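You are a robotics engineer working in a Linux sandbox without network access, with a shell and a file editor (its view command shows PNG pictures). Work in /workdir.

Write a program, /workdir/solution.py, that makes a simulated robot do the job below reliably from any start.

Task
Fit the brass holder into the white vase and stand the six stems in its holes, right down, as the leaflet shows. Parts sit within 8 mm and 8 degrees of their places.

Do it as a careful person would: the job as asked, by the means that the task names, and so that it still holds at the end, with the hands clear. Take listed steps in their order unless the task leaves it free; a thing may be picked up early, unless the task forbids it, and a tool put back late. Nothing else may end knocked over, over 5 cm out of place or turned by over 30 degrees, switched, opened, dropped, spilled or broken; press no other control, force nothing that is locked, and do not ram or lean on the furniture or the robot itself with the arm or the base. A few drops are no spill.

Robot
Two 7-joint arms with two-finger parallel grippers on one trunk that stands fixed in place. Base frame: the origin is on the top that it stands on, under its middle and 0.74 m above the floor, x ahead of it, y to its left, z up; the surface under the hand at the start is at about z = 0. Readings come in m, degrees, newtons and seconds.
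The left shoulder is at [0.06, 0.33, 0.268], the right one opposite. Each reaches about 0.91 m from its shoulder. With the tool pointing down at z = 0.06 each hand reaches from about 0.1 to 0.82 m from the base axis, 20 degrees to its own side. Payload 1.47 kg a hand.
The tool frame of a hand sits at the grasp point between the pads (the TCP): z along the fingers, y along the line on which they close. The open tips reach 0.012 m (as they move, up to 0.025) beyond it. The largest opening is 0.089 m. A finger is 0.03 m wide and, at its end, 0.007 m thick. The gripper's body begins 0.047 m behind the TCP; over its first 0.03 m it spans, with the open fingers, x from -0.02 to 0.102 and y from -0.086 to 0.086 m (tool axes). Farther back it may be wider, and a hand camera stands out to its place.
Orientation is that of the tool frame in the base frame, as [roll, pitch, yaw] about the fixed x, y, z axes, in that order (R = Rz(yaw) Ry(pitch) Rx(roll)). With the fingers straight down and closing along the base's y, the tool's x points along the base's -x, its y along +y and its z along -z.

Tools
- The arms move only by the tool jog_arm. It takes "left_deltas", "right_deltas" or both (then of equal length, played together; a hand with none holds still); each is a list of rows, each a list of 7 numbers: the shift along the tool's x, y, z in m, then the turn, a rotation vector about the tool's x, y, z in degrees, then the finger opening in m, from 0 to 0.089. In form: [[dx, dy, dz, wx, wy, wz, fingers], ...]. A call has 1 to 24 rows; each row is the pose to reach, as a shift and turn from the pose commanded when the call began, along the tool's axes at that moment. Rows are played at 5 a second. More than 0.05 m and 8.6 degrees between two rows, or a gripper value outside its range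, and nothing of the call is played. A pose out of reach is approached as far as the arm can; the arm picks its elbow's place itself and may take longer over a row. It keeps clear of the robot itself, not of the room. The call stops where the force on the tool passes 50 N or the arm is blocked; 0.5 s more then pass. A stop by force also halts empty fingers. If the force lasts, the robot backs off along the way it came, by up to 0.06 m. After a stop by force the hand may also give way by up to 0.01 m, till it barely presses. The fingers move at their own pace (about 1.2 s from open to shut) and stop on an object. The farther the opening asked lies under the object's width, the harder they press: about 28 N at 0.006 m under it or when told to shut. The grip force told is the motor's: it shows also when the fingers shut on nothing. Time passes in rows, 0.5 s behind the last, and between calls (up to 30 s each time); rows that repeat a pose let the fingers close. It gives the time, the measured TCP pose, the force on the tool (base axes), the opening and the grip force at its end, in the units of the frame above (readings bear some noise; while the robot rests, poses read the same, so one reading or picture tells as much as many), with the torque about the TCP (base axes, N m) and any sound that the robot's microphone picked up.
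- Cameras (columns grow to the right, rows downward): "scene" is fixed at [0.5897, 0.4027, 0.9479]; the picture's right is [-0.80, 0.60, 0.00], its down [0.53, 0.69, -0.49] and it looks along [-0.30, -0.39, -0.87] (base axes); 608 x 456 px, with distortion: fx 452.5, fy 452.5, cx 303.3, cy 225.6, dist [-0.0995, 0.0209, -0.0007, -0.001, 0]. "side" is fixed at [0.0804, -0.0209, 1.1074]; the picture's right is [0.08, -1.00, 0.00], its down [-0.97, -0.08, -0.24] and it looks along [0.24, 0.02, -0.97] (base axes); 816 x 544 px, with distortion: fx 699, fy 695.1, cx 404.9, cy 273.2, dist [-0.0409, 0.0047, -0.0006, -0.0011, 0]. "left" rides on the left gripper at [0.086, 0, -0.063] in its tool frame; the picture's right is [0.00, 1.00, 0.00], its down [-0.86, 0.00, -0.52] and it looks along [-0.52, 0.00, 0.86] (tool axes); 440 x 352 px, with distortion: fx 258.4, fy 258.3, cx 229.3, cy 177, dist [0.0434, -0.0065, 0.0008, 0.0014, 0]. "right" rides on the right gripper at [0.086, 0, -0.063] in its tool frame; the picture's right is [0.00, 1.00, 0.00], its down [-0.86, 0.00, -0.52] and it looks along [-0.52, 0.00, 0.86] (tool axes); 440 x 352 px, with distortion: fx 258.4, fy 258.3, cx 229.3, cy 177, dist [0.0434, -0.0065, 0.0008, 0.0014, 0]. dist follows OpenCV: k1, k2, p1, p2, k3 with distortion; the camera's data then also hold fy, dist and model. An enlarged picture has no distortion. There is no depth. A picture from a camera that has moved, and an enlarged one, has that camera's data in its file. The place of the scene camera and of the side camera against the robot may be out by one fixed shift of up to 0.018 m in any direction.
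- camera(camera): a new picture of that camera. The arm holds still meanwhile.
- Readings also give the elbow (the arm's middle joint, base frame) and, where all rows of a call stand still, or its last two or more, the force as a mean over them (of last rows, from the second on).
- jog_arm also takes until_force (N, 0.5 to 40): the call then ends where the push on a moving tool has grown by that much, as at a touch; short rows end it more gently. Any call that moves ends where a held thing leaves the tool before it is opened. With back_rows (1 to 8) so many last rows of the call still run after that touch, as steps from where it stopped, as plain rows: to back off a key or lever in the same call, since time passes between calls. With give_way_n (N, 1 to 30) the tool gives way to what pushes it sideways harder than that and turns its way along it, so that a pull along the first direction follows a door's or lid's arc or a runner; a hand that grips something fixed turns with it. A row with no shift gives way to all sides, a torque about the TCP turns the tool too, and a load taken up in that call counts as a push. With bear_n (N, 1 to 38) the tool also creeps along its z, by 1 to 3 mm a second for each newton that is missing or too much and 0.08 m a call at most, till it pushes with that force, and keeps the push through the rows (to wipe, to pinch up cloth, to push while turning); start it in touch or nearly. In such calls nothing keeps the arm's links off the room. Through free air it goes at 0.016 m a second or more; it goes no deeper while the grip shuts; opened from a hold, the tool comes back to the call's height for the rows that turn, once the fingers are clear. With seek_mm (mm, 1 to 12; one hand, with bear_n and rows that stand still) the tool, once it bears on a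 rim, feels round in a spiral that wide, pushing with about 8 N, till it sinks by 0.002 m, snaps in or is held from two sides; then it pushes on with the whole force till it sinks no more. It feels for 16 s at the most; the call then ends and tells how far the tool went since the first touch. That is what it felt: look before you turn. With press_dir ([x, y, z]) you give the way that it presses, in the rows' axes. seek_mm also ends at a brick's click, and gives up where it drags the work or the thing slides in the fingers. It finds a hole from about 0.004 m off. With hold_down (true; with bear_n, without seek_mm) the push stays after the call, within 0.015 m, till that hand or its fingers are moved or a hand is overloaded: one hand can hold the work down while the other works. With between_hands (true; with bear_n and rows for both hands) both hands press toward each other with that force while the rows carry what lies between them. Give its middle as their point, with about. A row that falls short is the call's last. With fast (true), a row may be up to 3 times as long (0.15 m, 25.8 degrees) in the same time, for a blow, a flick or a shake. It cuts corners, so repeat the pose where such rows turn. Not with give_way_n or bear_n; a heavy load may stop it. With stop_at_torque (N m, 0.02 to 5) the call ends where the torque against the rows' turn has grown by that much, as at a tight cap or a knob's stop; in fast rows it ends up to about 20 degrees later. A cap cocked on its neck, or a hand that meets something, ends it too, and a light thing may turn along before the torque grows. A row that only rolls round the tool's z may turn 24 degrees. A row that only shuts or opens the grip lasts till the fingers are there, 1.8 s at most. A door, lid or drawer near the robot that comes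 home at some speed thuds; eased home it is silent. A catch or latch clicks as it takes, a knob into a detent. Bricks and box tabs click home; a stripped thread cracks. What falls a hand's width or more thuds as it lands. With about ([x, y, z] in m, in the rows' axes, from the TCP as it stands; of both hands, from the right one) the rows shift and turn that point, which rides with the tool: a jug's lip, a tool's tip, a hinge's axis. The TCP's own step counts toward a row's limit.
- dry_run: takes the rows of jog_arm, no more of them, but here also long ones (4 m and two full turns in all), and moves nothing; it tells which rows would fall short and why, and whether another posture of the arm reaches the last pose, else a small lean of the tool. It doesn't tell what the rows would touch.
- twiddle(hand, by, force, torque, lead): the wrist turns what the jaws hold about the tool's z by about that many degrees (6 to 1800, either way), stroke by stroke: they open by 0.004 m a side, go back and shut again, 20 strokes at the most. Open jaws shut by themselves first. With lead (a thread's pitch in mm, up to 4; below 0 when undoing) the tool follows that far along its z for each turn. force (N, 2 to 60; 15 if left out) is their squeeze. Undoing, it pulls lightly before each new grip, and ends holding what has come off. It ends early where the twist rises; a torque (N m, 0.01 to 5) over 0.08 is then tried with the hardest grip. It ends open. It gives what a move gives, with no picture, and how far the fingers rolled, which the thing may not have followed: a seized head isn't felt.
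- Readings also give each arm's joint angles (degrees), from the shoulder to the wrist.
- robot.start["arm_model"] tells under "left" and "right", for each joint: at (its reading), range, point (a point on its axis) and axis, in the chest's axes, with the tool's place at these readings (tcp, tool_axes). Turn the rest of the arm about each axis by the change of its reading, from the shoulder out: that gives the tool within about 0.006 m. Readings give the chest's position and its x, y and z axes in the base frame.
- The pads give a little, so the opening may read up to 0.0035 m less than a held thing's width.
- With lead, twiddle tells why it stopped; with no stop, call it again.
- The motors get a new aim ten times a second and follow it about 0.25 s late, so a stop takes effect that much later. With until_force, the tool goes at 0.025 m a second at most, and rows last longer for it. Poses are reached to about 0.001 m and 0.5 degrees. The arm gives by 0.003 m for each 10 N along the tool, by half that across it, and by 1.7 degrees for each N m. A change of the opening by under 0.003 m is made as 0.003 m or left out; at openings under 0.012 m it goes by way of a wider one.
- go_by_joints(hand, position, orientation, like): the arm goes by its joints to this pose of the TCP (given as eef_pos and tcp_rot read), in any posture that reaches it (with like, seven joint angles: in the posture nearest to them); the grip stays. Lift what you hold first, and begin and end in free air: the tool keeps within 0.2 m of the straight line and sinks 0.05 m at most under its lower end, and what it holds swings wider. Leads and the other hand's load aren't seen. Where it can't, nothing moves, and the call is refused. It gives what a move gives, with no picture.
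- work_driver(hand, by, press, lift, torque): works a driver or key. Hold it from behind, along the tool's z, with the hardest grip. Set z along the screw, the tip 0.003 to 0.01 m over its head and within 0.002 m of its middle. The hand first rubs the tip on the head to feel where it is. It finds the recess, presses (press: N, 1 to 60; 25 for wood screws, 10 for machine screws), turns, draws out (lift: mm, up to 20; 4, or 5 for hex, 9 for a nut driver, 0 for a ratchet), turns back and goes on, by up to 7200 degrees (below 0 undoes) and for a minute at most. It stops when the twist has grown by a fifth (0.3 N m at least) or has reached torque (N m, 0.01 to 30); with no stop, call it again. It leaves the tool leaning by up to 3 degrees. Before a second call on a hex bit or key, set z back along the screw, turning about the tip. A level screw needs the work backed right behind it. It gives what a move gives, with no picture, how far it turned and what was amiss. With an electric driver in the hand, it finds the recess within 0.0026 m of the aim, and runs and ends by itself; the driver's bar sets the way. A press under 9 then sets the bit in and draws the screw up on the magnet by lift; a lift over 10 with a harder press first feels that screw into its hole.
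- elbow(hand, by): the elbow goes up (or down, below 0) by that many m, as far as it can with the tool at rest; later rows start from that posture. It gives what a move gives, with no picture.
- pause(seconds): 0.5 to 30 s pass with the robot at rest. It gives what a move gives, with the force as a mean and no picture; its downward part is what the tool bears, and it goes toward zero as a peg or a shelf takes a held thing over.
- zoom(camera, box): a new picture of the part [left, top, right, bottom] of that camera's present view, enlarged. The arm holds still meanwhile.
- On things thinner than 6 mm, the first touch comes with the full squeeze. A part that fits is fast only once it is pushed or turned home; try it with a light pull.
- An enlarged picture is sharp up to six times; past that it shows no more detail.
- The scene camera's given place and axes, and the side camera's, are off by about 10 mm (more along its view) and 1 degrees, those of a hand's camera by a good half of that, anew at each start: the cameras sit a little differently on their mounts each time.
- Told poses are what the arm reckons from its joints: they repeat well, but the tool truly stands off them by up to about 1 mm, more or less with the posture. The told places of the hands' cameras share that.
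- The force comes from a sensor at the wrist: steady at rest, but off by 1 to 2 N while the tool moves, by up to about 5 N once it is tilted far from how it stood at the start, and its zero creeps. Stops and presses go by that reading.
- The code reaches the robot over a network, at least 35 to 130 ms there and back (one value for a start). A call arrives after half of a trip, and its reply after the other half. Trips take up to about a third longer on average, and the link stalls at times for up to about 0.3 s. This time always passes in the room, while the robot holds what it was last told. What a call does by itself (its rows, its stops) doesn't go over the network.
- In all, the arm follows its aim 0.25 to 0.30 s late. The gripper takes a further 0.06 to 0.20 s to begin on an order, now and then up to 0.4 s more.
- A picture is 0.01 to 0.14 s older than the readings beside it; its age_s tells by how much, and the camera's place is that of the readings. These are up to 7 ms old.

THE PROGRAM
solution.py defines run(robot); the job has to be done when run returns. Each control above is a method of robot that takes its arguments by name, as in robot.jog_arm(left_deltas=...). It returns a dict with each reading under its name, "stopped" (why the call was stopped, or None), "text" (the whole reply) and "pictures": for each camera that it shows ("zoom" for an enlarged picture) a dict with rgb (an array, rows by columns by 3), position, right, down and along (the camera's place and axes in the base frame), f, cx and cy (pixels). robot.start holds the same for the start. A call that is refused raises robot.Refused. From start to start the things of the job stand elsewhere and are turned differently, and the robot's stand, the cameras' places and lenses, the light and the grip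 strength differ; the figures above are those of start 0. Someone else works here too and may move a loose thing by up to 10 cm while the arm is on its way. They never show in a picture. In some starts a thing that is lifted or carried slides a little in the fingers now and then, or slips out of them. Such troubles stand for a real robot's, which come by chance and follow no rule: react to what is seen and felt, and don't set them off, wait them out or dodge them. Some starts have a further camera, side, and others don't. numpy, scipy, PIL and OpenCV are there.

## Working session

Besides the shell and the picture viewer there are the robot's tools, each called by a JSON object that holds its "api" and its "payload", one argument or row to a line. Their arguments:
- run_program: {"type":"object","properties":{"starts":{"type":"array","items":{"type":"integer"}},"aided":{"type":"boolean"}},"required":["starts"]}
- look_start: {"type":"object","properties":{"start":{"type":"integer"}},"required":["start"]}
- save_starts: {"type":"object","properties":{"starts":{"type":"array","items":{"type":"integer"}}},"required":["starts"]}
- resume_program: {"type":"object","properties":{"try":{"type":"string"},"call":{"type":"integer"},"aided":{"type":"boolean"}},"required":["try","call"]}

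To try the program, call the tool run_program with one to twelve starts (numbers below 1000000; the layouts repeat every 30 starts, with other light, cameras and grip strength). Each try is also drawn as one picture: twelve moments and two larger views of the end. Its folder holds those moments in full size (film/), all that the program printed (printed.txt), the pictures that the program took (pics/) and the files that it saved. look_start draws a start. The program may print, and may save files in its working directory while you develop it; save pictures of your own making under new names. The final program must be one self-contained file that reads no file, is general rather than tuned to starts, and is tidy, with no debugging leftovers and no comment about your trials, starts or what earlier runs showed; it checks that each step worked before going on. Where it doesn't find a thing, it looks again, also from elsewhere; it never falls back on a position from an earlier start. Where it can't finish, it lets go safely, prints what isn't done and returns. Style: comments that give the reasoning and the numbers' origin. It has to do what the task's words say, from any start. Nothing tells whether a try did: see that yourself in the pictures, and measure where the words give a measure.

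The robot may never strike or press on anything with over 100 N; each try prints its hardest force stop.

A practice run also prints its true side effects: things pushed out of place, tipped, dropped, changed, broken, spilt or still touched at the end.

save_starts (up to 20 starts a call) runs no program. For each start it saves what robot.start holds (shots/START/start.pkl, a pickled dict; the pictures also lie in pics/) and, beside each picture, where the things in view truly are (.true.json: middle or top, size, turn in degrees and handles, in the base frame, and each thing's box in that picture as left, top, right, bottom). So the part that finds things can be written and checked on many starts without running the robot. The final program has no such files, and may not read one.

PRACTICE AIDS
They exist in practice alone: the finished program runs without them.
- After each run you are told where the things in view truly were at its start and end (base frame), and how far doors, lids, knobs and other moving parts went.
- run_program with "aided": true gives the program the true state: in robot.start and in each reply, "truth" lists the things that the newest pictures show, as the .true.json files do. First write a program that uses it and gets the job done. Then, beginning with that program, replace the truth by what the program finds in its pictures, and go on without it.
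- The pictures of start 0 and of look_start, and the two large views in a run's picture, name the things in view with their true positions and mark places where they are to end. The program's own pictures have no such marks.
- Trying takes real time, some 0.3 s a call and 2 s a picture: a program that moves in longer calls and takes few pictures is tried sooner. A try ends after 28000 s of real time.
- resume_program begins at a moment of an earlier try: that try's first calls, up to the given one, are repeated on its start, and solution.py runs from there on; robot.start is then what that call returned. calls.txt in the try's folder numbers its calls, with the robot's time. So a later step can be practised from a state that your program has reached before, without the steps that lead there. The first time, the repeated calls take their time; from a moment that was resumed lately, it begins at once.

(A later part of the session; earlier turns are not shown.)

```bash
cd /workdir && wc -l src/*.py && cat build.sh && cat src/e_job.py
```

```text
   91 src/a_head.py
  194 src/aided.py
  300 src/b_motion.py
   41 src/base.py
  226 src/c_vision.py
  127 src/d_search.py
   43 src/dev.py
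  555 src/e_job.py
 1577 total
#!/bin/bash
# build.sh dev [extra files] | final
cd /workdir
if [ "$1" = dev ]; then shift; cat src/a_head.py src/b_motion.py src/c_vision.py src/d_search.py src/dev.py src/e_job.py "$@" > solution.py
else python tmp/final.py; fi
python -m py_compile solution.py && wc -l solution.py


# ------------------------------------------------------------------- hands

class Hand(Arm):
    """An arm with its camera, and the pose in the tool frame of what it holds."""

    def __init__(self, robot, side, room):
        super().__init__(robot, side, room)
        self.lens = robot.start["pictures"][side]
        self.mount, self.calibrated = MOUNT, False
        self.held = self.origin = None

    def picture(self, at=None, times=1):
        """The whole picture, or a part about a place, enlarged."""
        if at is None:
            return self.robot.camera(camera=self.side)["pictures"][self.side]
        whole = View(self.lens, self.tool @ self.mount)
        half = whole.size / 2 / times
        middle = np.clip(whole.project(at), half, whole.size - half)
        box = np.rint(np.r_[middle - half, middle + half]).astype(int).tolist()
        return self.robot.zoom(camera=self.side, box=box)["pictures"]["zoom"]

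    def view(self, picture):
        return View(picture, self.tool @ self.mount, [apply(self.tool, body) for body in finger_bodies(self.opening)])

    def look(self, at=None, times=1):
        return self.view(self.picture(at, times))

    def calibrate(self):
        """The camera sits some 6 mm off its told place; the open fingers in its picture show where it truly is."""
        self.robot.tag = "finger_open"  # DEV
        T, _ = fit([View(self.picture(), MOUNT)], finger_outline, np.eye(4), [0.006] * 3 + [0.008] * 3, 0.02)
        self.mount = inverse(T) @ MOUNT
        views = [View(self.picture(apply(self.tool, (0, y, -0.003)), 3), MOUNT) for y in (-0.045, 0.045)]
        T, support = fit(views, finger_outline, T, [0.002] * 3 + [0.01] * 3, 0.004, 0.0001)
        self.calibrated = support > 0.7
        self.mount = inverse(T) @ MOUNT if self.calibrated else MOUNT
        log("MOUNT", self.side, support, six(T))  # DEV

    def move(self, goal=None, **options):
        """Jog through free air."""
        why = self.jog(goal, **options)
        if why:
            raise Trouble(f"the {self.side} hand was stopped: {why}")

    def rise(self, height):
        self.move(shifted(self.aim, height * UP))

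    def take(self, T, balls, width):
        """Close the fingers on the thing at T and lift it."""
        self.jog(grip=0.0)
        self.grip = self.opening
        if abs(self.opening - width) > 0.002:
            found = self.opening
            self.release(width + 0.015)
            self.rise(0.08)
            raise Trouble(f"the {self.side} fingers closed to {found:.4f} m, not to {width} m")
        self.origin, self.held, self.width, self.grip = T, inverse(self.tool) @ T, self.opening, 0.0
        self.load = carried(self.held, balls)

    def release(self, opening):
        self.load = NOTHING
        self.jog(grip=opening)

    def carry(self, T, **options):
        """Jog what is held to a pose."""
        return self.jog(T @ inverse(self.held), **options)

    def put_back(self):
        """Set what is held down where it was taken."""
        goal = self.origin @ inverse(self.held)
        self.travel([[shifted(goal, 0.09 * UP), shifted(goal, 0.015 * UP)]], close=(), tips=finger_balls(self.width))
        self.jog(shifted(goal, 0.015 * UP), until_force=4)
        self.jog(shifted(goal, -0.003 * UP), step=0.004, until_force=4)
        self.release(self.width + 0.015)
        self.rise(0.08)


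# ------------------------------------------------------------------- plans

DOWN = np.diag([-1.0, 1.0, -1.0])
PLUG = np.array([0.148, 0.037, 0.032])
SEATED = VASE[2] + PLATE[2]
HOLDER_BALLS = np.concatenate([beads((-0.068, y, z), (0.068, y, z), 0.02, 6) for y in (-0.011, 0.011) for z in (-0.01, -0.031)])
# The holes of each kind, in the leaflet's order.
PAIRS = {"long": (2, 3), "flower": (1, 4), "short": (0, 5)}
# Where the hand may stand round a hole, in degrees from its outer side; across the row it is clearest of the others.
SIDES = [90, -90, 105, -105, 75, -75, 60, -60, 45, -45, 30, -30, 15, -15, 0]


def level(T, z):
    return frame((*T[:2, 3], z), UP, T[:3, 0])


def back(tool, by):
    return tool @ pose((0, 0, -by))


def holder_grasps(H):
    """From above, across the plate; the fingertips reach 0.004 m past its underside, which leaves room for a slide."""
    return [H @ pose((0, 0, 0.003), turn(UP, yaw) @ DOWN) for yaw in (0, 180)]


def holder_ways(H):
    """Two places to look from, then down to the grasp."""
    return [[g @ pose((0, side, -0.11)), back(g, 0.11), g] for g in holder_grasps(H) for side in (0.06, -0.06)]


def vase_ways(V):
    """Two places from which the camera sees the vase past the held holder, then down into it."""
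    return [[g @ pose((0.015, side, -0.09)), g @ pose((0.015, -side, -0.09)), back(g, 0.05), back(g, 0.005)]
            for g in holder_grasps(level(V, SEATED)) for side in (0.1, -0.1)]


def stem_balls(kind):
    length = STEMS[kind][0]
    if kind == "flower":
        return np.r_[beads(0.003 * UP, (length - 0.03) * UP, 0.004, 14), [(0, 0, length - 0.012, 0.012)]]
    return np.r_[beads(0.003 * UP, (length - 0.09) * UP, 0.004, 11),
                 beads((length - 0.072) * UP, (length - 0.012) * UP, 0.019, 4)]


def stem_grasp(lean):
    """The tool in a stem's frame. It grips 0.088 m from the foot, over the deepest bore and under the
    lowest leaves, and leans toward the foot so that the camera sees the foot and clears the vase."""
    c, s = np.cos(np.radians(lean)), np.sin(np.radians(lean))
    return back(frame(0.088 * UP, (-c, 0, -s), (s, 0, -c)), 0.012)


def pick_ways(S, grasp):
    """Two places to look from, down to the grasp and up; straight from above is preferred to a little from the side."""
    ways, extra = [], []
    for roll, side in itertools.product((0, 15, -15), (0.035, -0.035)):
        g = S @ spun(UP, roll) @ grasp
        looks = [shifted(g, 0.08 * UP + S[:3, :3] @ (0, y, 0.04)) for y in (side, -side)]
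        ways.append(looks + [shifted(g, 0.05 * UP), g, shifted(g, 0.09 * UP)])
        extra.append(0.1 * abs(roll))
    return ways, extra


def hole_pose(H, k, side=90):
    """The frame of a stem whose foot is at a hole's mouth, with its x axis toward that side."""
    x, tilt, _ = HOLES[k]
    return H @ pose((x, 0, 0), turn((0, 1, 0), tilt)) @ spun(UP, side + (180 if x < 0 else 0))


def standing_balls(H, k, kind):
    return carried(back(hole_pose(H, k), HOLES[k][2]), stem_balls(kind))


def place_ways(H, k, grasp):
    """A place to look from, over the hole, into it, and away."""
    ways = []
    for side in SIDES:
        over, home = (hole_pose(H, k, side) @ pose(z * UP) @ grasp for z in (0.012, -HOLES[k][2]))
        ways.append([over @ pose((0.018, 0, -0.052)), over, home, back(home, 0.06)])
    return ways, [0.012 * abs(abs(side) - 90) for side in SIDES]


def cheapest(hand, ways, extra=0, **setting):
    """The cost of the hand's best way, with the other arm out of the way."""
    extra = np.zeros(len(ways)) + extra
    return min((cost + extra[way] for cost, way, _ in hand.postures(ways, near=READY, other=ASIDE, **setting)), default=99)


# --------------------------------------------------------------------- job

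# Places from which the hands' cameras, looking down, cover the table within reach.
SPOTS = np.array([(0.35, 0.1, 0.42), (0.35, 0.3, 0.42), (0.37, -0.12, 0.42), (0.35, -0.33, 0.42), (0.34, -0.53, 0.42)])


class Stem:
    def __init__(self, kind, T):
        self.kind, self.pose = kind, T

    def head(self):
        return apply(self.pose, STEMS[self.kind][1] * UP)


class Job:
    def __init__(self, robot):
        self.robot, self.room = robot, Room()
        self.left, self.right = self.hands = [Hand(robot, side, self.room) for side in ("left", "right")]
        self.left.other, self.right.other = self.right, self.left
        self.holder = self.vase = None
        self.seated = False
        self.lying, self.standing = [], {}
        self.failures = collections.Counter()

    # What is where

    def furnish(self):
        """Tell the arms' planner where things are."""
        room = self.room
        room.things = {"stand": room.things["stand"]}
        room.things.update({stem: carried(stem.pose, stem_balls(stem.kind)) for stem in self.lying})
        room.things.update({k: standing_balls(self.holder, k, kind) for k, kind in self.standing.items()})
        if self.seated:
            self.vase = level(self.holder, VASE[2])
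        elif self.holder is not None:
            room.things["holder"] = carried(self.holder, HOLDER_BALLS)
        if self.vase is not None:
            room.boxes["vase"] = level(self.vase, SEATED / 2), (*VASE[:2], SEATED)

    def on_table(self, point):
        """The leaflet's drawings of the parts are not the parts."""
        return self.room.leaflet is None or apply(inverse(self.room.leaflet), point)[0] < 0.01

    def find_leaflet(self, views):
        found = [(score, T) for view in views for T, score in leaflet_guesses(view) if score > 0.5]
        if found:
            self.room.leaflet = max(found, key=lambda f: f[0])[1]

    def find_holder(self, views):
        """It may stand on the table or a board, in the vase, or on the vase's rim."""
        found = []
        for view, z in itertools.product(views, (0.052, SEATED, 0.125)):
            for T, score in holder_guesses(view, z):
                if score > 0.8 and self.on_table(T[:3, 3]):
                    T, support = fit([view], holder_outline, T, [0.004, 0.004, 0.006, 0.06, 0.08, 0.04])
                    found += [(score + support, T)] * (support > 0.65)
        return max(found, key=lambda f: f[0], default=(0, None))[1]

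    def find_vase(self, views):
        found = []
        for view in views:
            for T, score in vase_guesses(view):
                if score > 1.1 and self.on_table(T[:3, 3]):
                    T, support = fit([view], vase_outline, T, [0.004, 0.004, 0.001, 0.002, 0.002, 0.04])
                    found += [(score, level(T, VASE[2]))] * (support > 0.8)
        return max(found, key=lambda f: f[0], default=(0, None))[1]

    def find_stems(self, views):
        """A picture taken from straight above a stem places it best."""
        seen = [(score - np.linalg.norm(Stem(kind, T).head()[:2] - view.eye[:2]), Stem(kind, T))
                for view in views for kind, T, score in stems_in(view)]
        stems = []
        for _, stem in sorted(seen, key=lambda s: -s[0]):
            kinds = [other.kind for other in stems] + list(self.standing.values())
            if (self.on_table(stem.head()) and kinds.count(stem.kind) < 2
                    and all(np.linalg.norm(stem.head() - other.head()) > 0.03 for other in stems)):
                stems.append(stem)
        return stems

    def note_holder(self, H):
        self.seated = abs(H[2, 3] - SEATED) < 0.003 and H[2, 2] > np.cos(np.radians(4))
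        self.holder = level(H, SEATED) if self.seated else H
        self.furnish()

    def survey(self):
        """Look down on the table from several places, and from more of them while something is missing."""
        views = []
        for shift in ((0, 0, 0), (0.08, 0.09, 0.02), (-0.06, -0.09, 0.04)):
            for spot in SPOTS + shift:
                hand = self.left if spot[1] > 0 else self.right
                yaws = np.array([0, 25, -25, 60, -60])
                try:
                    self.use(hand, OPEN)
                    hand.travel([[frame(spot, -UP, heading(90 + yaw)) @ inverse(MOUNT)] for yaw in yaws], 0.025 * abs(yaws))
                except Trouble:
                    continue
                if not hand.calibrated:
                    hand.calibrate()
                self.robot.tag = "survey"  # DEV
                views.append(hand.look())
            self.find_leaflet(views)
            self.lying = self.find_stems(views)
            holder, vase = self.find_holder(views), self.find_vase(views)
            log("SURVEY", None if holder is None else six(holder), None if vase is None else six(vase), [(s.kind, six(s.pose)[:3]) for s in self.lying])  # DEV
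            if holder is not None:
                self.vase = vase if vase is not None else level(holder, VASE[2]) if holder[2, 3] > VASE[2] else None
                self.note_holder(holder)
                if self.vase is not None and len(self.lying) + len(self.standing) == 6:
                    break
        if holder is None or self.vase is None:
            raise Trouble("the holder or the vase was not found")

    def use(self, hand, opening):
        """Clear the way for a hand and set its fingers."""
        hand.other.park()
        if abs(hand.opening - opening) > 0.003:
            hand.jog(grip=opening)

    # The holder

    def take_holder(self):
        costs = [cheapest(hand, holder_ways(self.holder), close=("holder", "vase"), tips=finger_balls(0.068))
                 + cheapest(hand, vase_ways(self.vase), close=("holder", "vase"), tips=finger_balls(PLATE[1]))
                 for hand in self.hands]
        hand = self.hands[np.argmin(costs)]
        self.use(hand, 0.068)
        ways = holder_ways(self.holder)
        way = ways[hand.travel(ways, close=("holder", "vase"))]
        self.robot.tag = "holder_look"  # DEV
        views = [hand.look()]
        hand.move(way[1], rest=1)
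        views.append(hand.look())
        H, support = fit(views, holder_outline, self.holder, [0.004] * 3 + [0.06, 0.08, 0.04])
        log("HFIT", support, six(inverse(self.holder) @ H))  # DEV
        if support < 0.6:
            raise Trouble("the holder is not where it was")
        grasp = H @ inverse(self.holder) @ way[2]
        hand.move(back(grasp, 0.04))
        if hand.jog(grasp, step=0.01, until_force=6):
            hand.rise(0.08)
            raise Trouble("the fingers met something beside the holder")
        hand.take(H, HOLDER_BALLS, PLATE[1])
        self.holder = None
        self.furnish()
        hand.rise(0.1)
        return hand

    def see_held_holder(self, hand):
        """It may slide or tip between the pads; returns the picture."""
        self.robot.tag = "holder_held"  # DEV
        view = hand.look()
        H, support = fit([view], holder_outline, hand.tool @ hand.held, [0.005, 0.001, 0.005, 0.04, 0.1, 0.02])
        log("HELD", round(support, 2), six(inverse(hand.tool @ hand.held) @ H))  # DEV
        if support < 0.6:
            hand.jog()
            raise Trouble("the holder does not show between the fingers")
        hand.held = inverse(hand.tool) @ H
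        hand.load = carried(hand.held, HOLDER_BALLS)
        return view

    def lower_holder(self, hand):
        """One try at putting the plug into the vase; tells if it went in.

        The plug has under a millimetre of play. So it goes in tilted, one corner first and well clear of the
        walls, nudges the vase into line with that corner, and only then comes level and goes down."""
        seat = level(self.vase, SEATED)
        seat = min(seat, seat @ spun(UP, 180), key=lambda T: angle_between(T, hand.tool @ hand.held))
        # The corner's edge 0.005 m over the plug's bottom is kept level with the rim; the other corners are 0.003 m over it.
        corner = np.array([PLUG[0] / 2, PLUG[1] / 2, 0.005 - PLATE[2] - PLUG[2]])
        tilt = turn((0, 1, 0), 3.2) @ turn((1, 0, 0), -12)

        def at(aside, height, axes):
            return seat @ pose((*(corner[:2] + aside), height - PLATE[2]), axes) @ pose(-corner)

        hand.move(at(-0.003, 0.02, tilt) @ inverse(hand.held), rest=1)
        self.see_held_holder(hand)
        for T, force in (at(-0.003, 0, tilt), 4), (at(0.002, 0, tilt), 12), (at(0.0025, 0, np.eye(3)), 12):
            if hand.carry(T, step=0.003, until_force=force):
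                return False
        # The fingertips, 0.021 m past the TCP, stop short of the rim; the last few millimetres the holder slides by itself.
        goal = shifted(at(0.002, 0, np.eye(3)) @ inverse(hand.held), -(PLUG[2] - 0.003) * UP)
        goal[2, 3] = max(goal[2, 3], VASE[2] + 0.022)
        hand.jog(goal, step=0.004, until_force=8)
        self.see_held_holder(hand)
        H = hand.tool @ hand.held
        log("SEAT", six(inverse(seat) @ H))  # DEV
        return H[2, 3] < SEATED + 0.012 and H[2, 2] > np.cos(np.radians(3))

    def fit_holder(self):
        hand = self.take_holder()
        for _ in range(3):
            self.see_held_holder(hand)
            ways = vase_ways(self.vase)
            way = ways[hand.travel(ways, close=("vase",))]
            views = [self.see_held_holder(hand)]
            hand.move(way[1], rest=1)
            views.append(self.see_held_holder(hand))
            V, support = fit(views, vase_outline, self.vase, [0.004, 0.004, 0.001, 0.002, 0.002, 0.04])
            log("VFIT", round(support, 2), six(inverse(self.vase) @ V))  # DEV
            if support < 0.6:
                raise Trouble("the vase is not where it was")
            self.vase = level(V, VASE[2])
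            self.furnish()
            hand.move(way[2])
            if self.lower_holder(hand):
                break
            hand.jog(shifted(hand.aim, 0.07 * UP))
        else:
            raise Trouble("the holder does not go into the vase")
        H = level(hand.tool @ hand.held, SEATED)
        hand.release(0.072)
        hand.rise(0.1)
        self.robot.tag = "holder_seated"  # DEV
        H, support = fit([hand.look()], holder_outline, H, [0.002, 0.002, 0.004, 0.02, 0.03, 0.02])
        log("SEATED", round(support, 2), six(H))  # DEV
        self.note_holder(H)
        if support < 0.6 or not self.seated:
            self.seated = False
            raise Trouble("the holder does not sit right down")

    # The stems

    def choose(self, kind):
        """The hand, stem, hole and lean to go on with, so that the other stem of the kind gets a good way too."""
        stems = [stem for stem in self.lying if stem.kind == kind]
        holes = [k for k in PAIRS[kind] if k not in self.standing]
        options = []
        for lean in (40, 30, 45):
            grasp = stem_grasp(lean)
            tips = np.r_[finger_balls(0.02), carried(inverse(grasp), stem_balls(kind))]
            for hand in self.hands:
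                picks = [cheapest(hand, *pick_ways(stem.pose, grasp), close=(stem,), tips=finger_balls(0.03)) for stem in stems]
                for k in holes if min(picks) < 99 else ():
                    # Reckon with the other hole of the pair being filled first.
                    self.room.things[5 - k] = standing_balls(self.holder, 5 - k, kind)
                    place = cheapest(hand, *place_ways(self.holder, k, grasp), close=("vase",), tips=tips)
                    self.furnish()
                    options += [(pick + place + 0.15 * abs(lean - 40) + 3 * self.failures[hand, k, lean], hand, stem, k, lean)
                                for stem, pick in zip(stems, picks)]
            plans = [plan for plan in itertools.combinations(options, len(stems))
                     if len({step[2] for step in plan}) == len({step[3] for step in plan}) == len(stems)]
            best = min(plans, key=lambda plan: sum(step[0] for step in plan), default=())
            if best and max(step[0] for step in best) < 11:
                break
        log("PLAN", kind, [(round(s[0], 1), s[1].side, s[3], s[4]) for s in best])  # DEV
        if not options:
            raise Trouble(f"no hand reaches the {kind} stem")
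        return min(best or options, key=lambda step: step[0] + 2 * (not step[1].other.parked()))[1:]

    def take_stem(self, hand, stem, grasp):
        self.use(hand, 0.03)
        for _ in range(3):
            ways, extra = pick_ways(stem.pose, grasp)
            way = ways[hand.travel(ways, extra, close=(stem,))]
            middle = apply(stem.pose, 0.035 * UP)
            self.robot.tag = "stem_look"  # DEV
            views = [hand.look(middle, 1.5)]
            hand.move(way[1], rest=1)
            views.append(hand.look(middle, 1.5))
            S, contrast = stalk_near(views, stem.pose @ pose(0.03 * UP), 0.07, 0.022)
            log("STALK", np.round(STATS, 2))  # DEV
            S = foot_in(views[1], back(S, 0.03), 0.04)
            if S is None or contrast < 0.06:
                raise Trouble(f"the {stem.kind} stem is not where it was")
            S, _ = stalk_near(views, S, 0.1, 0.003)
            log("STEM", stem.kind, np.round(STATS, 2), six(inverse(stem.pose) @ S), "z", S[2, 3].round(4), "pitch", np.degrees(S[2, 2]).round(2), S[:3, 3].round(4), S[:3, 2].round(4))  # DEV
            goal = frame(S[:3, 3], S[:3, 2], UP) @ inverse(stem.pose) @ way[3]
            stem.pose = frame(S[:3, 3], S[:3, 2], UP)
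            self.furnish()
            if distance(goal, way[3]) < 0.012:
                break
        hand.move(shifted(goal, 0.05 * UP))
        hand.move(shifted(goal, 0.025 * UP))
        if hand.jog(goal, step=0.005, rest=1, until_force=3):
            # A stem off its rests is taken with the fingers' corners; they come forward by 0.002 m as they close.
            hand.rise(0.003)
        hand.take(stem.pose, stem_balls(stem.kind), 2 * STALK)
        # The pads have centred the stalk between them.
        hand.held = frame(hand.held[:3, 3] * (1, 0, 1), hand.held[:3, 2] * (1, 0, 1), -UP)
        self.lying.remove(stem)
        self.furnish()
        hand.rise(0.09)

    def see_seated_holder(self, view, spread):
        H, support = fit([view], holder_outline, self.holder, [spread, spread, 0.001, 0.004, 0.004, 7 * spread], 3 * spread)
        log("HOLE", round(support, 2), six(inverse(self.holder) @ H))  # DEV
        if support < 0.5:
            raise Trouble("the vase is not where it was")
        self.holder = level(H, SEATED)
        self.furnish()
        return H

    def stand_stem(self, hand, kind, k):
        depth = HOLES[k][2]
        ways, extra = place_ways(self.holder, k, inverse(hand.held))
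        side = SIDES[hand.travel(ways, extra, close=("vase",))]
        self.robot.tag = "hole_look"  # DEV
        log("SIDE", side)  # DEV
        H = self.see_seated_holder(hand.look(), 0.004)
        for sunk in (0.001, 0, 0.0025, -0.001, 0.001):
            hole = hole_pose(H, k, side)
            hand.move(hole @ pose(0.012 * UP) @ inverse(hand.held), rest=1)
            self.robot.tag = "hole_pre"  # DEV
            view = hand.look(apply(hole, 0.012 * UP), 2)
            H = self.see_seated_holder(view, 0.0015)
            hole = hole_pose(H, k, side)
            S, contrast = stalk_near([view], hand.tool @ hand.held @ pose(0.008 * UP), 0.035, 0.004)
            log("INHAND", np.round(STATS, 2), six(inverse(hand.tool @ hand.held) @ back(S, 0.008)))  # DEV
            S = foot_in(view, back(S, 0.008), 0.011)
            log("FOOT", np.round(STATS, 4))  # DEV
            if S is not None and contrast > 0.06:
                hand.held = shifted(hand.held, apply(inverse(hand.tool), S[:3, 3]) - hand.held[:3, 3])
            hand.carry(hole @ pose(0.005 * UP))
            hand.carry(back(hole, depth + 0.005), step=0.004, until_force=7)
            foot = apply(inverse(hole), (hand.tool @ hand.held)[:3, 3])
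            log("DEPTH", kind, k, ((foot + depth * UP) * 1000).round(1))  # DEV
            if -foot[2] > depth - 0.004:
                break
            if -foot[2] < 0.015:
                # The camera only gives the line on which the foot lies; where that meets the plate, it has touched.
                eye, end = (hand.tool @ hand.mount)[:3, 3], (hand.tool @ hand.held)[:3, 3]
                along = np.clip((H[2, 3] - sunk - end[2]) / min(unit(end - eye)[2], -0.2), -0.01, 0.01)
                hand.held = shifted(hand.held, along * unit(hand.held[:3, 3] - hand.mount[:3, 3]))
            hand.jog(shifted(hand.aim, (0.012 - foot[2]) * hole[:3, 2]))
        else:
            hand.jog(back(hand.aim, 0.05))
            raise Trouble(f"the {kind} stem does not go down into its hole")
        hand.release(0.02)
        self.standing[k] = kind
        self.furnish()
        hand.move(back(hand.aim, 0.06))
        self.robot.tag = "hole_out"  # DEV
        _, contrast = stalk_near([hand.look(apply(hole, 0.02 * UP), 2)], hole @ pose(0.003 * UP), 0.035, 0.005)
        log("STANDS", np.round(STATS, 2))  # DEV
        if contrast < 0.06:
            del self.standing[k]
            raise Trouble(f"the {kind} stem did not stay in its hole")

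    # The whole

    def proceed(self):
        self.survey()
        if not self.seated:
            self.fit_holder()
        for kind in PAIRS:
            while any(stem.kind == kind for stem in self.lying):
                hand, stem, k, lean = self.choose(kind)
                self.failures[hand, k, lean] += 1
                self.take_stem(hand, stem, stem_grasp(lean))
                self.stand_stem(hand, kind, k)

    def work(self):
        """After a trouble, what is held is set down, and the job goes on from a new look at the table."""
        for hand in self.hands:
            hand.calibrate()
        self.find_leaflet([hand.view(hand.lens) for hand in self.hands])
        for _ in range(8):
            try:
                self.empty_hands()
                self.proceed()
                break
            except Trouble as trouble:
                print(f"Trouble: {trouble}.")
                log("TROUBLE", trouble)  # DEV
        for step in [self.empty_hands] + [hand.park for hand in self.hands]:
            try:
                step()
            except Trouble as trouble:
                print(f"Trouble: {trouble}.")

    def empty_hands(self):
        for hand in self.hands:
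            if len(hand.load):
                hand.put_back()

    def undone(self):
        return ["the holder is not in the vase"] * (not self.seated) + [
            f"hole {k + 1} has no {kind} stem" for kind, holes in PAIRS.items() for k in holes if k not in self.standing]


def run(robot):
    robot = Recorder(robot)  # DEV
    job = Job(robot)
    try:  # DEV
        job.work()
    finally:  # DEV
        robot.save()  # DEV
    undone = job.undone()
    print("Not done: " + "; ".join(undone) + "." if undone else "The holder is in the vase and the six stems stand in it.")
```

```bash
cd /workdir && cat src/a_head.py src/b_motion.py src/dev.py
```

```text
import collections
import itertools

import cv2
import numpy as np
from scipy import ndimage
from scipy.optimize import least_squares
from scipy.spatial.transform import Rotation

UP = np.array([0.0, 0.0, 1.0])
OPEN = 0.089


class Trouble(Exception):
    """A step did not work; the text says what was seen or felt."""


# ---------------------------------------------------------------- geometry

def unit(v):
    v = np.asarray(v, float)
    return v / np.linalg.norm(v, axis=-1, keepdims=True)


def turn(axis, degrees):
    return Rotation.from_rotvec(unit(axis) * degrees, degrees=True).as_matrix()


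def heading(degrees):
    return np.array([np.cos(np.radians(degrees)), np.sin(np.radians(degrees)), 0.0])


def pose(position=(0, 0, 0), axes=np.eye(3)):
    T = np.eye(4)
    T[:3, :3], T[:3, 3] = axes, position
    return T


def frame(origin, z, x):
    """The pose with this z axis whose x axis comes nearest to `x`."""
    z = unit(z)
    y = unit(np.cross(z, x))
    return pose(origin, np.column_stack([np.cross(y, z), y, z]))


def spun(axis, degrees):
    return pose(axes=turn(axis, degrees))


def apply(T, points):
    return np.asarray(points, float) @ T[:3, :3].T + T[:3, 3]


def inverse(T):
    return pose(-T[:3, :3].T @ T[:3, 3], T[:3, :3].T)


def shifted(T, by):
    return pose(T[:3, 3] + by, T[:3, :3])


def nudged(T, six):
    """T after a small shift and turn (m, radians) along its own axes."""
    return T @ pose(six[:3], Rotation.from_rotvec(six[3:]).as_matrix())


def distance(A, B):
    return np.linalg.norm(A[:3, 3] - B[:3, 3])


def angle_between(A, B):
    return np.degrees(Rotation.from_matrix(A[:3, :3].T @ B[:3, :3]).magnitude())


def between(A, B, share):
    w = Rotation.from_matrix(A[:3, :3].T @ B[:3, :3]).as_rotvec()
    return pose(A[:3, 3] + share * (B[:3, 3] - A[:3, 3]),
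                A[:3, :3] @ Rotation.from_rotvec(share * w).as_matrix())


def beads(a, b, radius, count):
    """Balls (x, y, z, radius) along a line."""
    return np.c_[np.linspace(a, b, count), np.broadcast_to(radius, count)]


def carried(T, balls):
    """Balls after one pose, or after each of many."""
    centres = balls[:, :3] @ np.swapaxes(T[..., :3, :3], -1, -2) + T[..., None, :3, 3]
    return np.concatenate([centres, np.broadcast_to(balls[:, 3:], centres.shape[:-1] + (1,))], -1)


# ------------------------------------------------------------------ motion

# The gripper's body and its camera as balls in the tool frame, from the data sheet and side views of it.
BODY = np.array([(0, 0.026, -0.074, 0.034), (0, -0.026, -0.074, 0.034), (0, 0.016, -0.115, 0.04),
                 (0, -0.016, -0.115, 0.04), (0, 0, -0.16, 0.05), (-0.038, 0, -0.103, 0.027),
                 (0.09, 0, -0.077, 0.025), (0.058, 0, -0.105, 0.018)])
NOTHING = np.zeros((0, 4))
# Joint angles (alike for both arms): the hand down in front of the shoulder, and turned aside to wait.
READY = np.radians([20, -20, 0, 115, 0, 80, -160])
ASIDE = np.radians([-45, -25, 0, 120, 0, 85, -120])


def finger_balls(opening):
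    half = opening / 2
    one = [(x, half + 0.005, z, 0.009) for x in (-0.008, 0.008) for z in (0.015, -0.004)]
    one += [(0, half + 0.011, -0.025, 0.016), (0, 0.038 + 0.75 * half, -0.045, 0.016)]
    return np.r_[one, np.array(one) * (1, -1, 1, 1)]


def gaps(a, b):
    """The least gap between two sets of balls, for each posture."""
    p, q = a[..., :3], b[..., :3]
    square = (p * p).sum(-1)[..., :, None] + (q * q).sum(-1)[..., None, :] - 2 * p @ np.swapaxes(q, -1, -2)
    return (np.sqrt(np.abs(square)) - a[..., :, None, 3] - b[..., None, :, 3]).min((-1, -2))


class Chain:
    """One arm's joints (radians), for many postures at once."""

    def __init__(self, start, side):
        model = start["arm_model"][side]
        chest = pose(start["chest position"], np.array(start["chest axes"]).T)
        self.at = np.radians(model["at"])
        self.low, self.high = np.radians(model["range"]).T
        self.points = apply(chest, model["point"])
        self.axes = unit(np.array(model["axis"]) @ chest[:3, :3].T)
        self.cross = np.cross(np.eye(3), self.axes[:, None, :])
        self.tool = chest @ pose(model["tcp"], Rotation.from_matrix(np.array(model["tool_axes"]).T).as_matrix())

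    def forward(self, q):
        """Tool poses, and a point and the direction of every joint's axis."""
        q = np.atleast_2d(q)
        T = np.tile(np.eye(4), (len(q), 1, 1))
        points, axes = [], []
        for point, axis, K, a in zip(self.points, self.axes, self.cross, (q - self.at).T):
            points.append(T[:, :3, :3] @ point + T[:, :3, 3])
            axes.append(T[:, :3, :3] @ axis)
            step = np.tile(np.eye(4), (len(q), 1, 1))
            step[:, :3, :3] += np.sin(a)[:, None, None] * K + (1 - np.cos(a))[:, None, None] * (K @ K)
            step[:, :3, 3] = point - step[:, :3, :3] @ point
            T = T @ step
        return T @ self.tool, np.stack(points, 1), np.stack(axes, 1)

    def toward(self, q, goals, damping=1e-6):
        """The least joint motion toward a pose each (as the robot jogs), the errors and the Jacobians."""
        T, points, axes = self.forward(q)
        J = np.concatenate([np.cross(axes, T[:, None, :3, 3] - points), 0.3 * axes], 2).transpose(0, 2, 1)
        twist = Rotation.from_matrix(goals[..., :3, :3] @ T[:, :3, :3].transpose(0, 2, 1)).as_rotvec()
        error = np.c_[goals[..., :3, 3] - T[:, :3, 3], 0.3 * twist]
        Jt = J.transpose(0, 2, 1)
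        return (Jt @ np.linalg.solve(J @ Jt + damping * np.eye(6), error[..., None]))[..., 0], error, J

    def solve(self, q, goals):
        """Leads each seed to its pose; tells also which of them got there."""
        for i in range(36):
            q = np.clip(q, self.low + 0.12, self.high - 0.12)
            step, error, _ = self.toward(q, goals, 1e-3 if i < 28 else 1e-5)
            q = q + step / np.maximum(1, np.abs(step).max(1, keepdims=True) / 0.5)
        return q, np.linalg.norm(error, axis=1) < 3e-4

    def links(self, q):
        """Tool poses, and balls that hold the upper arm (3), the forearm (5) and the wrist (3)."""
        T, points, axes = self.forward(q)
        wrist, z = points[:, 4], T[:, :3, 2]
        back = axes[:, 4] * np.sign(np.sum(axes[:, 4] * (points[:, 3] - wrist), 1, keepdims=True))
        centres = ([points[:, 1], (points[:, 1] + points[:, 2]) / 2, points[:, 3]]
                   + [wrist + back * d for d in (0.29, 0.22, 0.155, 0.10, 0.05)]
                   + [wrist, T[:, :3, 3] - 0.255 * z, T[:, :3, 3] - 0.205 * z])
        radii = [0.115, 0.105, 0.115, 0.09, 0.07, 0.07, 0.08, 0.085, 0.09, 0.06, 0.052]
        return T, np.concatenate([np.stack(centres, 1), np.broadcast_to(radii, (len(T), 11))[..., None]], 2)


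class Room:
    """What the arms keep off: the table, the leaflet, and named things as boxes or as balls."""

    def __init__(self):
        self.leaflet = None
        self.boxes = {}
        # The camera mast and the arms' columns, from the start pictures.
        self.things = {"stand": np.r_[beads((0, 0, 0.1), (-0.14, 0, 0.8), 0.04, 12),
                                      beads((0.05, 0, 0.07), (-0.05, 0, 0.07), 0.06, 3),
                                      beads((0.06, 0.33, 0.04), (0.06, 0.33, 0.16), 0.075, 3),
                                      beads((0.06, -0.33, 0.04), (0.06, -0.33, 0.16), 0.075, 3)]}

    def gap(self, balls, floor, skip=()):
        gap = np.minimum((balls[..., 2] - balls[..., 3]).min(-1) - floor,
                         gaps(balls, np.concatenate([b for name, b in self.things.items() if name not in skip])))
        for name, (T, size) in self.boxes.items():
            if name not in skip:
                out = np.abs(apply(inverse(T), balls[..., :3])) - np.array(size) / 2
                gap = np.minimum(gap, (np.linalg.norm(np.maximum(out, 0), axis=-1) - balls[..., 3]).min(-1))
        if self.leaflet is not None:
            x, _, z = np.moveaxis(apply(inverse(self.leaflet), balls[..., :3]), -1, 0)
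            # From its front edge the leaflet leans back by 30 degrees, 0.265 m high; a wall stands behind it.
            sheet = np.maximum(-0.866 * x + 0.5 * z, z - 0.265)
            gap = np.minimum(gap, (np.minimum(sheet, 0.2 - x) - balls[..., 3]).min(-1))
        return gap


class Arm:
    def __init__(self, robot, side, room):
        self.robot, self.side, self.room = robot, side, room
        self.chain = Chain(robot.start, side)
        self.rng = np.random.default_rng(0)
        self.other = None
        self.grip, self.load, self.width = OPEN, NOTHING, 0.0
        self.read(robot.start)
        self.aim = self.tool

    def read(self, reply):
        get = lambda name: np.array(reply[f"{self.side}_{name}"], float)
        self.tool = pose(get("eef_pos"), Rotation.from_euler("xyz", get("tcp_rot"), degrees=True).as_matrix())
        self.joints = np.radians(get("joint angles"))
        self.opening = float(get("opening"))
        if len(self.load) and self.opening < self.width - 0.002:
            self.load, self.aim = NOTHING, self.tool
            raise Trouble(f"what the {self.side} hand held has slipped out")

    def tips(self):
        """The fingers and what they hold, as balls in the tool frame."""
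        return np.r_[finger_balls(self.grip), self.load]

    def balls(self, q=None):
        T, links = self.chain.links(self.joints if q is None else q)
        return np.r_[links[0], carried(T[0], np.r_[BODY, self.tips()])]

    def gap(self, q, close=None, tips=None, other=None):
        """The least gap to the room and the robot for each posture.

        On their way all parts stay over the stems' rests (0.055 m). At their work the fingers
        may be next to the table and to the things named in `close`."""
        T, links = self.chain.links(q)
        body, tips = carried(T, BODY), carried(T, self.tips() if tips is None else tips)
        hand = np.concatenate([body, tips], 1)
        room = (self.room.gap(hand, 0.055) if close is None else
                np.minimum(self.room.gap(body, 0.015), self.room.gap(tips, -1, close)))
        # The robot wants a margin between its arms; the generous balls of one arm may overlap a little.
        return np.minimum.reduce([room, self.room.gap(links[:, 2:], 0.055),
                                  gaps(np.concatenate([links, hand], 1), self.other.balls(other)) - 0.01,
                                  gaps(hand, links[:, :7]) + 0.02, gaps(links[:, 7:], links[:, :2]) + 0.02])

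    def postures(self, ways, seeds=40, near=None, **setting):
        """Postures from which the arm can jog through a way (a list of poses): (cost, way, posture), best first."""
        chain, near = self.chain, self.joints if near is None else near
        way = np.repeat(np.arange(len(ways)), seeds)
        q = np.where(np.arange(len(way))[:, None] % 2, near, READY) + self.rng.normal(0, 1, (len(way), 7)) * (
            np.arange(len(way))[:, None] % seeds // 2 * (2.4 / seeds))
        q, reached = chain.solve(q, np.array(ways)[way, 0])
        first = q = q[reached]
        way = way[reached]
        worst = np.full((len(q), 3), 9.0)
        for k in range(len(ways[0])):
            legs = [(w[max(k - 1, 0)], w[k]) for w in ways]
            steps = 1 + int(max(max(distance(a, b) / 0.03, angle_between(a, b) / 8) for a, b in legs))
            for i in range(steps):
                if not len(q):
                    return []
                goals = np.array([between(a, b, (i + 1) / steps) for a, b in legs])[way]
                for _ in range(2):
                    step, _, J = chain.toward(q, goals)
                    q = q + np.clip(step, -0.5, 0.5)
                # The slack to a joint's end, the ease of motion (it is nil in a singular posture) and the gap.
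                worst = np.minimum(worst, np.c_[np.minimum(q - chain.low, chain.high - q).min(1),
                                                np.linalg.svd(J, compute_uv=False)[:, -1], self.gap(q, **setting)])
                good = (worst > (0.08, 0.025, 0.003)).all(1)
                first, q, way, worst = first[good], q[good], way[good], worst[good]
        if not len(q):
            return []
        cost = (np.linalg.norm((first - near) * [1, 1, 0.8, 0.8, 0.5, 0.5, 0.3], axis=1) + 0.6 * np.abs(first[:, 2])
                + np.maximum(0, (0.35, 0.08, 0.04) - worst) @ (8, 60, 80)
                + 15 * np.maximum(0, 0.35 - chain.forward(first)[1][:, 3, 2]))
        return [(cost[i], way[i], first[i]) for i in np.argsort(cost)]

    def route(self, goal, margin, direct):
        """The postures of a free path in joint space, or None: two random trees grow from its ends till they meet."""
        ends = np.array([self.joints, goal])
        room = self.gap(ends)

        def reach(a, b):
            """The free postures from a toward b, and if they get there. Next to an end, as much gap as it has will do."""
            q = np.linspace(a, b, 2 + int(np.abs(b - a).max() / 0.05))[1:]
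            wanted = np.minimum(margin, (room + 0.04 * np.abs(q[:, None] - ends).max(2)).min(1) - 0.004)
            free = np.cumprod(self.gap(q) >= wanted).sum()
            return q[:free], free == len(q)

        def nearest(tree, q):
            return min(tree, key=lambda branch: np.linalg.norm(branch[-1] - q))

        if direct and reach(*ends)[1]:
            return [goal]
        trees = [[ends[0]]], [[ends[1]]]
        for i in range(600):
            own, other = trees[i % 2], trees[1 - i % 2]
            aim = self.rng.dirichlet((0.5, 0.5, 0.5)) @ [own[self.rng.integers(len(own))][-1], ends[1 - i % 2], READY]
            aim = np.clip(aim + self.rng.normal(0, 0.2 + i / 1000, 7), self.chain.low + 0.15, self.chain.high - 0.15)
            branch = nearest(own, aim)
            free, _ = reach(branch[-1], aim)
            if len(free) < 3:
                continue
            own.append(branch + [free[2 * len(free) // 3]])
            facing = nearest(other, own[-1][-1])
            free, met = reach(facing[-1], own[-1][-1])
            if met:
                path = facing + own[-1][::-1] if i % 2 else own[-1] + facing[::-1]
                kept = [0]
                while kept[-1] < len(path) - 1:
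                    last = len(path) - (1 if direct or kept[-1] else 2)
                    kept.append(next(k for k in range(last, 0, -1) if k == kept[-1] + 1 or reach(path[kept[-1]], path[k])[1]))
                return [path[k] for k in kept[1:]]
            if len(free) >= 3:
                other.append(facing + [free[2 * len(free) // 3]])
        return None

    def swing(self, q, goal=None, splits=2):
        """Go to a posture by the joints, in pieces short enough to stay on the planned line; tells if it got there."""
        middle = (self.joints + q) / 2
        T, _, _ = self.chain.forward(np.linspace(self.joints, q, 21))
        line = np.linspace(T[0, :3, 3], T[-1, :3, 3], 21)
        if (np.abs(q - self.joints).max() > 2.0 or np.linalg.norm(T[:, :3, 3] - line, axis=1).max() > 0.1
                or T[:, 2, 3].min() < min(line[0, 2], line[-1, 2]) - 0.03):
            return self.swing(middle, None, splits) and self.swing(q, goal, splits)
        end = T[-1] if goal is None else goal
        try:
            reply = self.robot.go_by_joints(
                hand=self.side, position=end[:3, 3].tolist(), like=np.degrees(q).tolist(),
                orientation=Rotation.from_matrix(end[:3, :3]).as_euler("xyz", degrees=True).tolist())
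        except self.robot.Refused as why:
            log(self.side, "REFUSED", np.degrees(self.joints).round(), np.degrees(q).round(), why)  # DEV
            return splits > 0 and self.swing(middle, None, splits - 1) and self.swing(q, goal, splits - 1)
        self.read(reply)
        log(self.side, "swing t", reply["t"], np.degrees(q).round(), "dq", np.degrees(self.joints - q).round(), reply["stopped"])  # DEV
        arrived = distance(self.tool, end) < 0.004 and angle_between(self.tool, end) < 2
        self.aim = end if arrived else self.tool
        return arrived and np.abs(self.joints - q).max() < 0.5

    def follow(self, q, goal=None):
        """Go to a posture on a free path, and on another where the robot turns one down; tells if it got there."""
        for attempt in range(3):
            path = self.route(q, 0.035, attempt == 0) or self.route(q, 0.015, attempt == 0)
            if path is None:
                return False
            if all(self.swing(via) for via in path[:-1]) and self.swing(q, goal):
                return True
        return False

    def travel(self, ways, extra=0, **setting):
        """Go to the start of the best of several ways; tells which that was. `extra` adds to each way's cost."""
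        extra = np.zeros(len(ways)) + extra
        for seeds in (40, 160):
            found = self.postures(ways, seeds, **setting)
            for _ in range(4):
                if not found:
                    break
                cost, way, q = min(found, key=lambda f: f[0] + extra[f[1]])
                log(self.side, "travel choice", way, "cost", round(cost, 2), "of", len(found))  # DEV
                if self.follow(q, ways[way][0]):
                    return way
                extra[way] += 3
                found = [f for f in found if np.abs(f[2] - q).max() > 0.4]
        raise Trouble(f"the {self.side} arm has no free way")

    def parked(self):
        return np.abs(self.joints - ASIDE)[:6].max() < 0.2

    def park(self):
        """Stand with the hand up and turned away, out of the other arm's way."""
        if not self.parked() and not self.follow(np.r_[ASIDE[:6], np.clip(self.joints[6], -3.5, 2.0)]):
            raise Trouble(f"the {self.side} arm has no free way back")

    def jog(self, goal=None, grip=None, step=0.03, rest=0, **options):
        """Move the tool along a straight line; tells why the move was stopped, or None."""
        goal = self.aim if goal is None else goal
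        self.grip = self.grip if grip is None else grip
        count = 1 + int(max(distance(self.aim, goal) / step, angle_between(self.aim, goal) / 7))
        way = [between(self.aim, goal, (i + 1) / count) for i in range(count)] + [goal] * rest
        for i in range(0, len(way), 24):
            steps = [inverse(self.aim) @ T for T in way[i:i + 24]]
            rows = [[*S[:3, 3].tolist(), *Rotation.from_matrix(S[:3, :3]).as_rotvec(degrees=True).tolist(), self.grip]
                    for S in steps]
            reply = self.robot.jog_arm(**{f"{self.side}_deltas": rows}, **options)
            self.read(reply)
            self.aim = way[i:i + 24][-1]
            short = distance(self.tool, self.aim) > 0.003 or angle_between(self.tool, self.aim) > 1.5
            log(self.side, "jog t", reply["t"], self.tool[:3, 3].round(4), "err", ((self.tool[:3, 3] - goal[:3, 3]) * 1000).round(1), "f", reply[self.side + "_contact_force"], "m", reply[self.side + "_moment"], "op", self.opening, reply["stopped"])  # DEV
            if reply["stopped"] or short or "bear_n" in options:
                self.aim = self.tool
                return reply["stopped"] or ("it fell short" if short else None)
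        return None


import pickle as _pickle
np.set_printoptions(suppress=True, linewidth=200)
def log(*a):
    with open('log.txt', 'a') as f: print(*a, file=f)
class Recorder:
    """Development only: keeps every reply (without its pixels) with the number of the call."""
    def __init__(s, robot):
        s.robot, s.start, s.Refused, s.n, s.calls, s.tag = robot, robot.start, robot.Refused, 0, [], None
        s.keep('start', {}, robot.start)
    def keep(s, name, kw, r):
        r = dict(r)
        r['pictures'] = {k: {a: b for a, b in p.items() if a != 'rgb'} for k, p in r.get('pictures', {}).items()}
        s.calls.append(dict(n=s.n, name=name, kw=kw, reply=r, tag=s.tag))
    def save(s):
        _pickle.dump(s.calls, open('record.pkl', 'wb'))
    def __getattr__(s, name):
        def call(**kw):
            s.n += 1
            r = getattr(s.robot, name)(**kw)
            s.keep(name, kw, r)
            return r
        return call
def why(arm, q, close=None, tips=None, other=None):
    T, links = arm.chain.links(q); links = links[0]; out = []
    body, tp = carried(T[0], BODY), carried(T[0], arm.tips() if tips is None else tips)
    for pre, B in (('L', links), ('B', body), ('T', tp)):
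        for i, b in enumerate(B):
            b = b[None]
            out.append((round(float(gaps(b, arm.other.balls(other))), 3), pre + str(i), 'other'))
            if pre == 'L' and i < 2: continue
            if pre != 'L': out.append((round(float(gaps(b, links[:7])) + 0.02, 3), pre + str(i), 'self'))
            elif i >= 7: out.append((round(float(gaps(b, links[:2])) + 0.02, 3), pre + str(i), 'self'))
            for n, t in arm.room.things.items():
                if not (pre == 'T' and close and n in close): out.append((round(float(gaps(b, t)), 3), pre + str(i), n))
            r = Room(); r.leaflet = arm.room.leaflet; r.things = {0: np.array([[9, 9, 9, 0.]])}
            out.append((round(float(r.gap(b, -1)), 3), pre + str(i), 'leaflet'))
            r.leaflet = None
            out.append((round(float(r.gap(b, 0.055 if close is None or pre == 'L' else 0.015 if pre == 'B' else -1)), 3), pre + str(i), 'floor'))
            r.boxes = arm.room.boxes
            if not (pre == 'T' and close and 'vase' in close): out.append((round(float(r.gap(b, -1)), 3), pre + str(i), 'box'))
    return sorted(out, key=lambda o: o[0])[:3]
STATS = []
def six(T): return np.r_[T[:3, 3] * 1000, Rotation.from_matrix(T[:3, :3]).as_rotvec(degrees=True)].round(1)
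```

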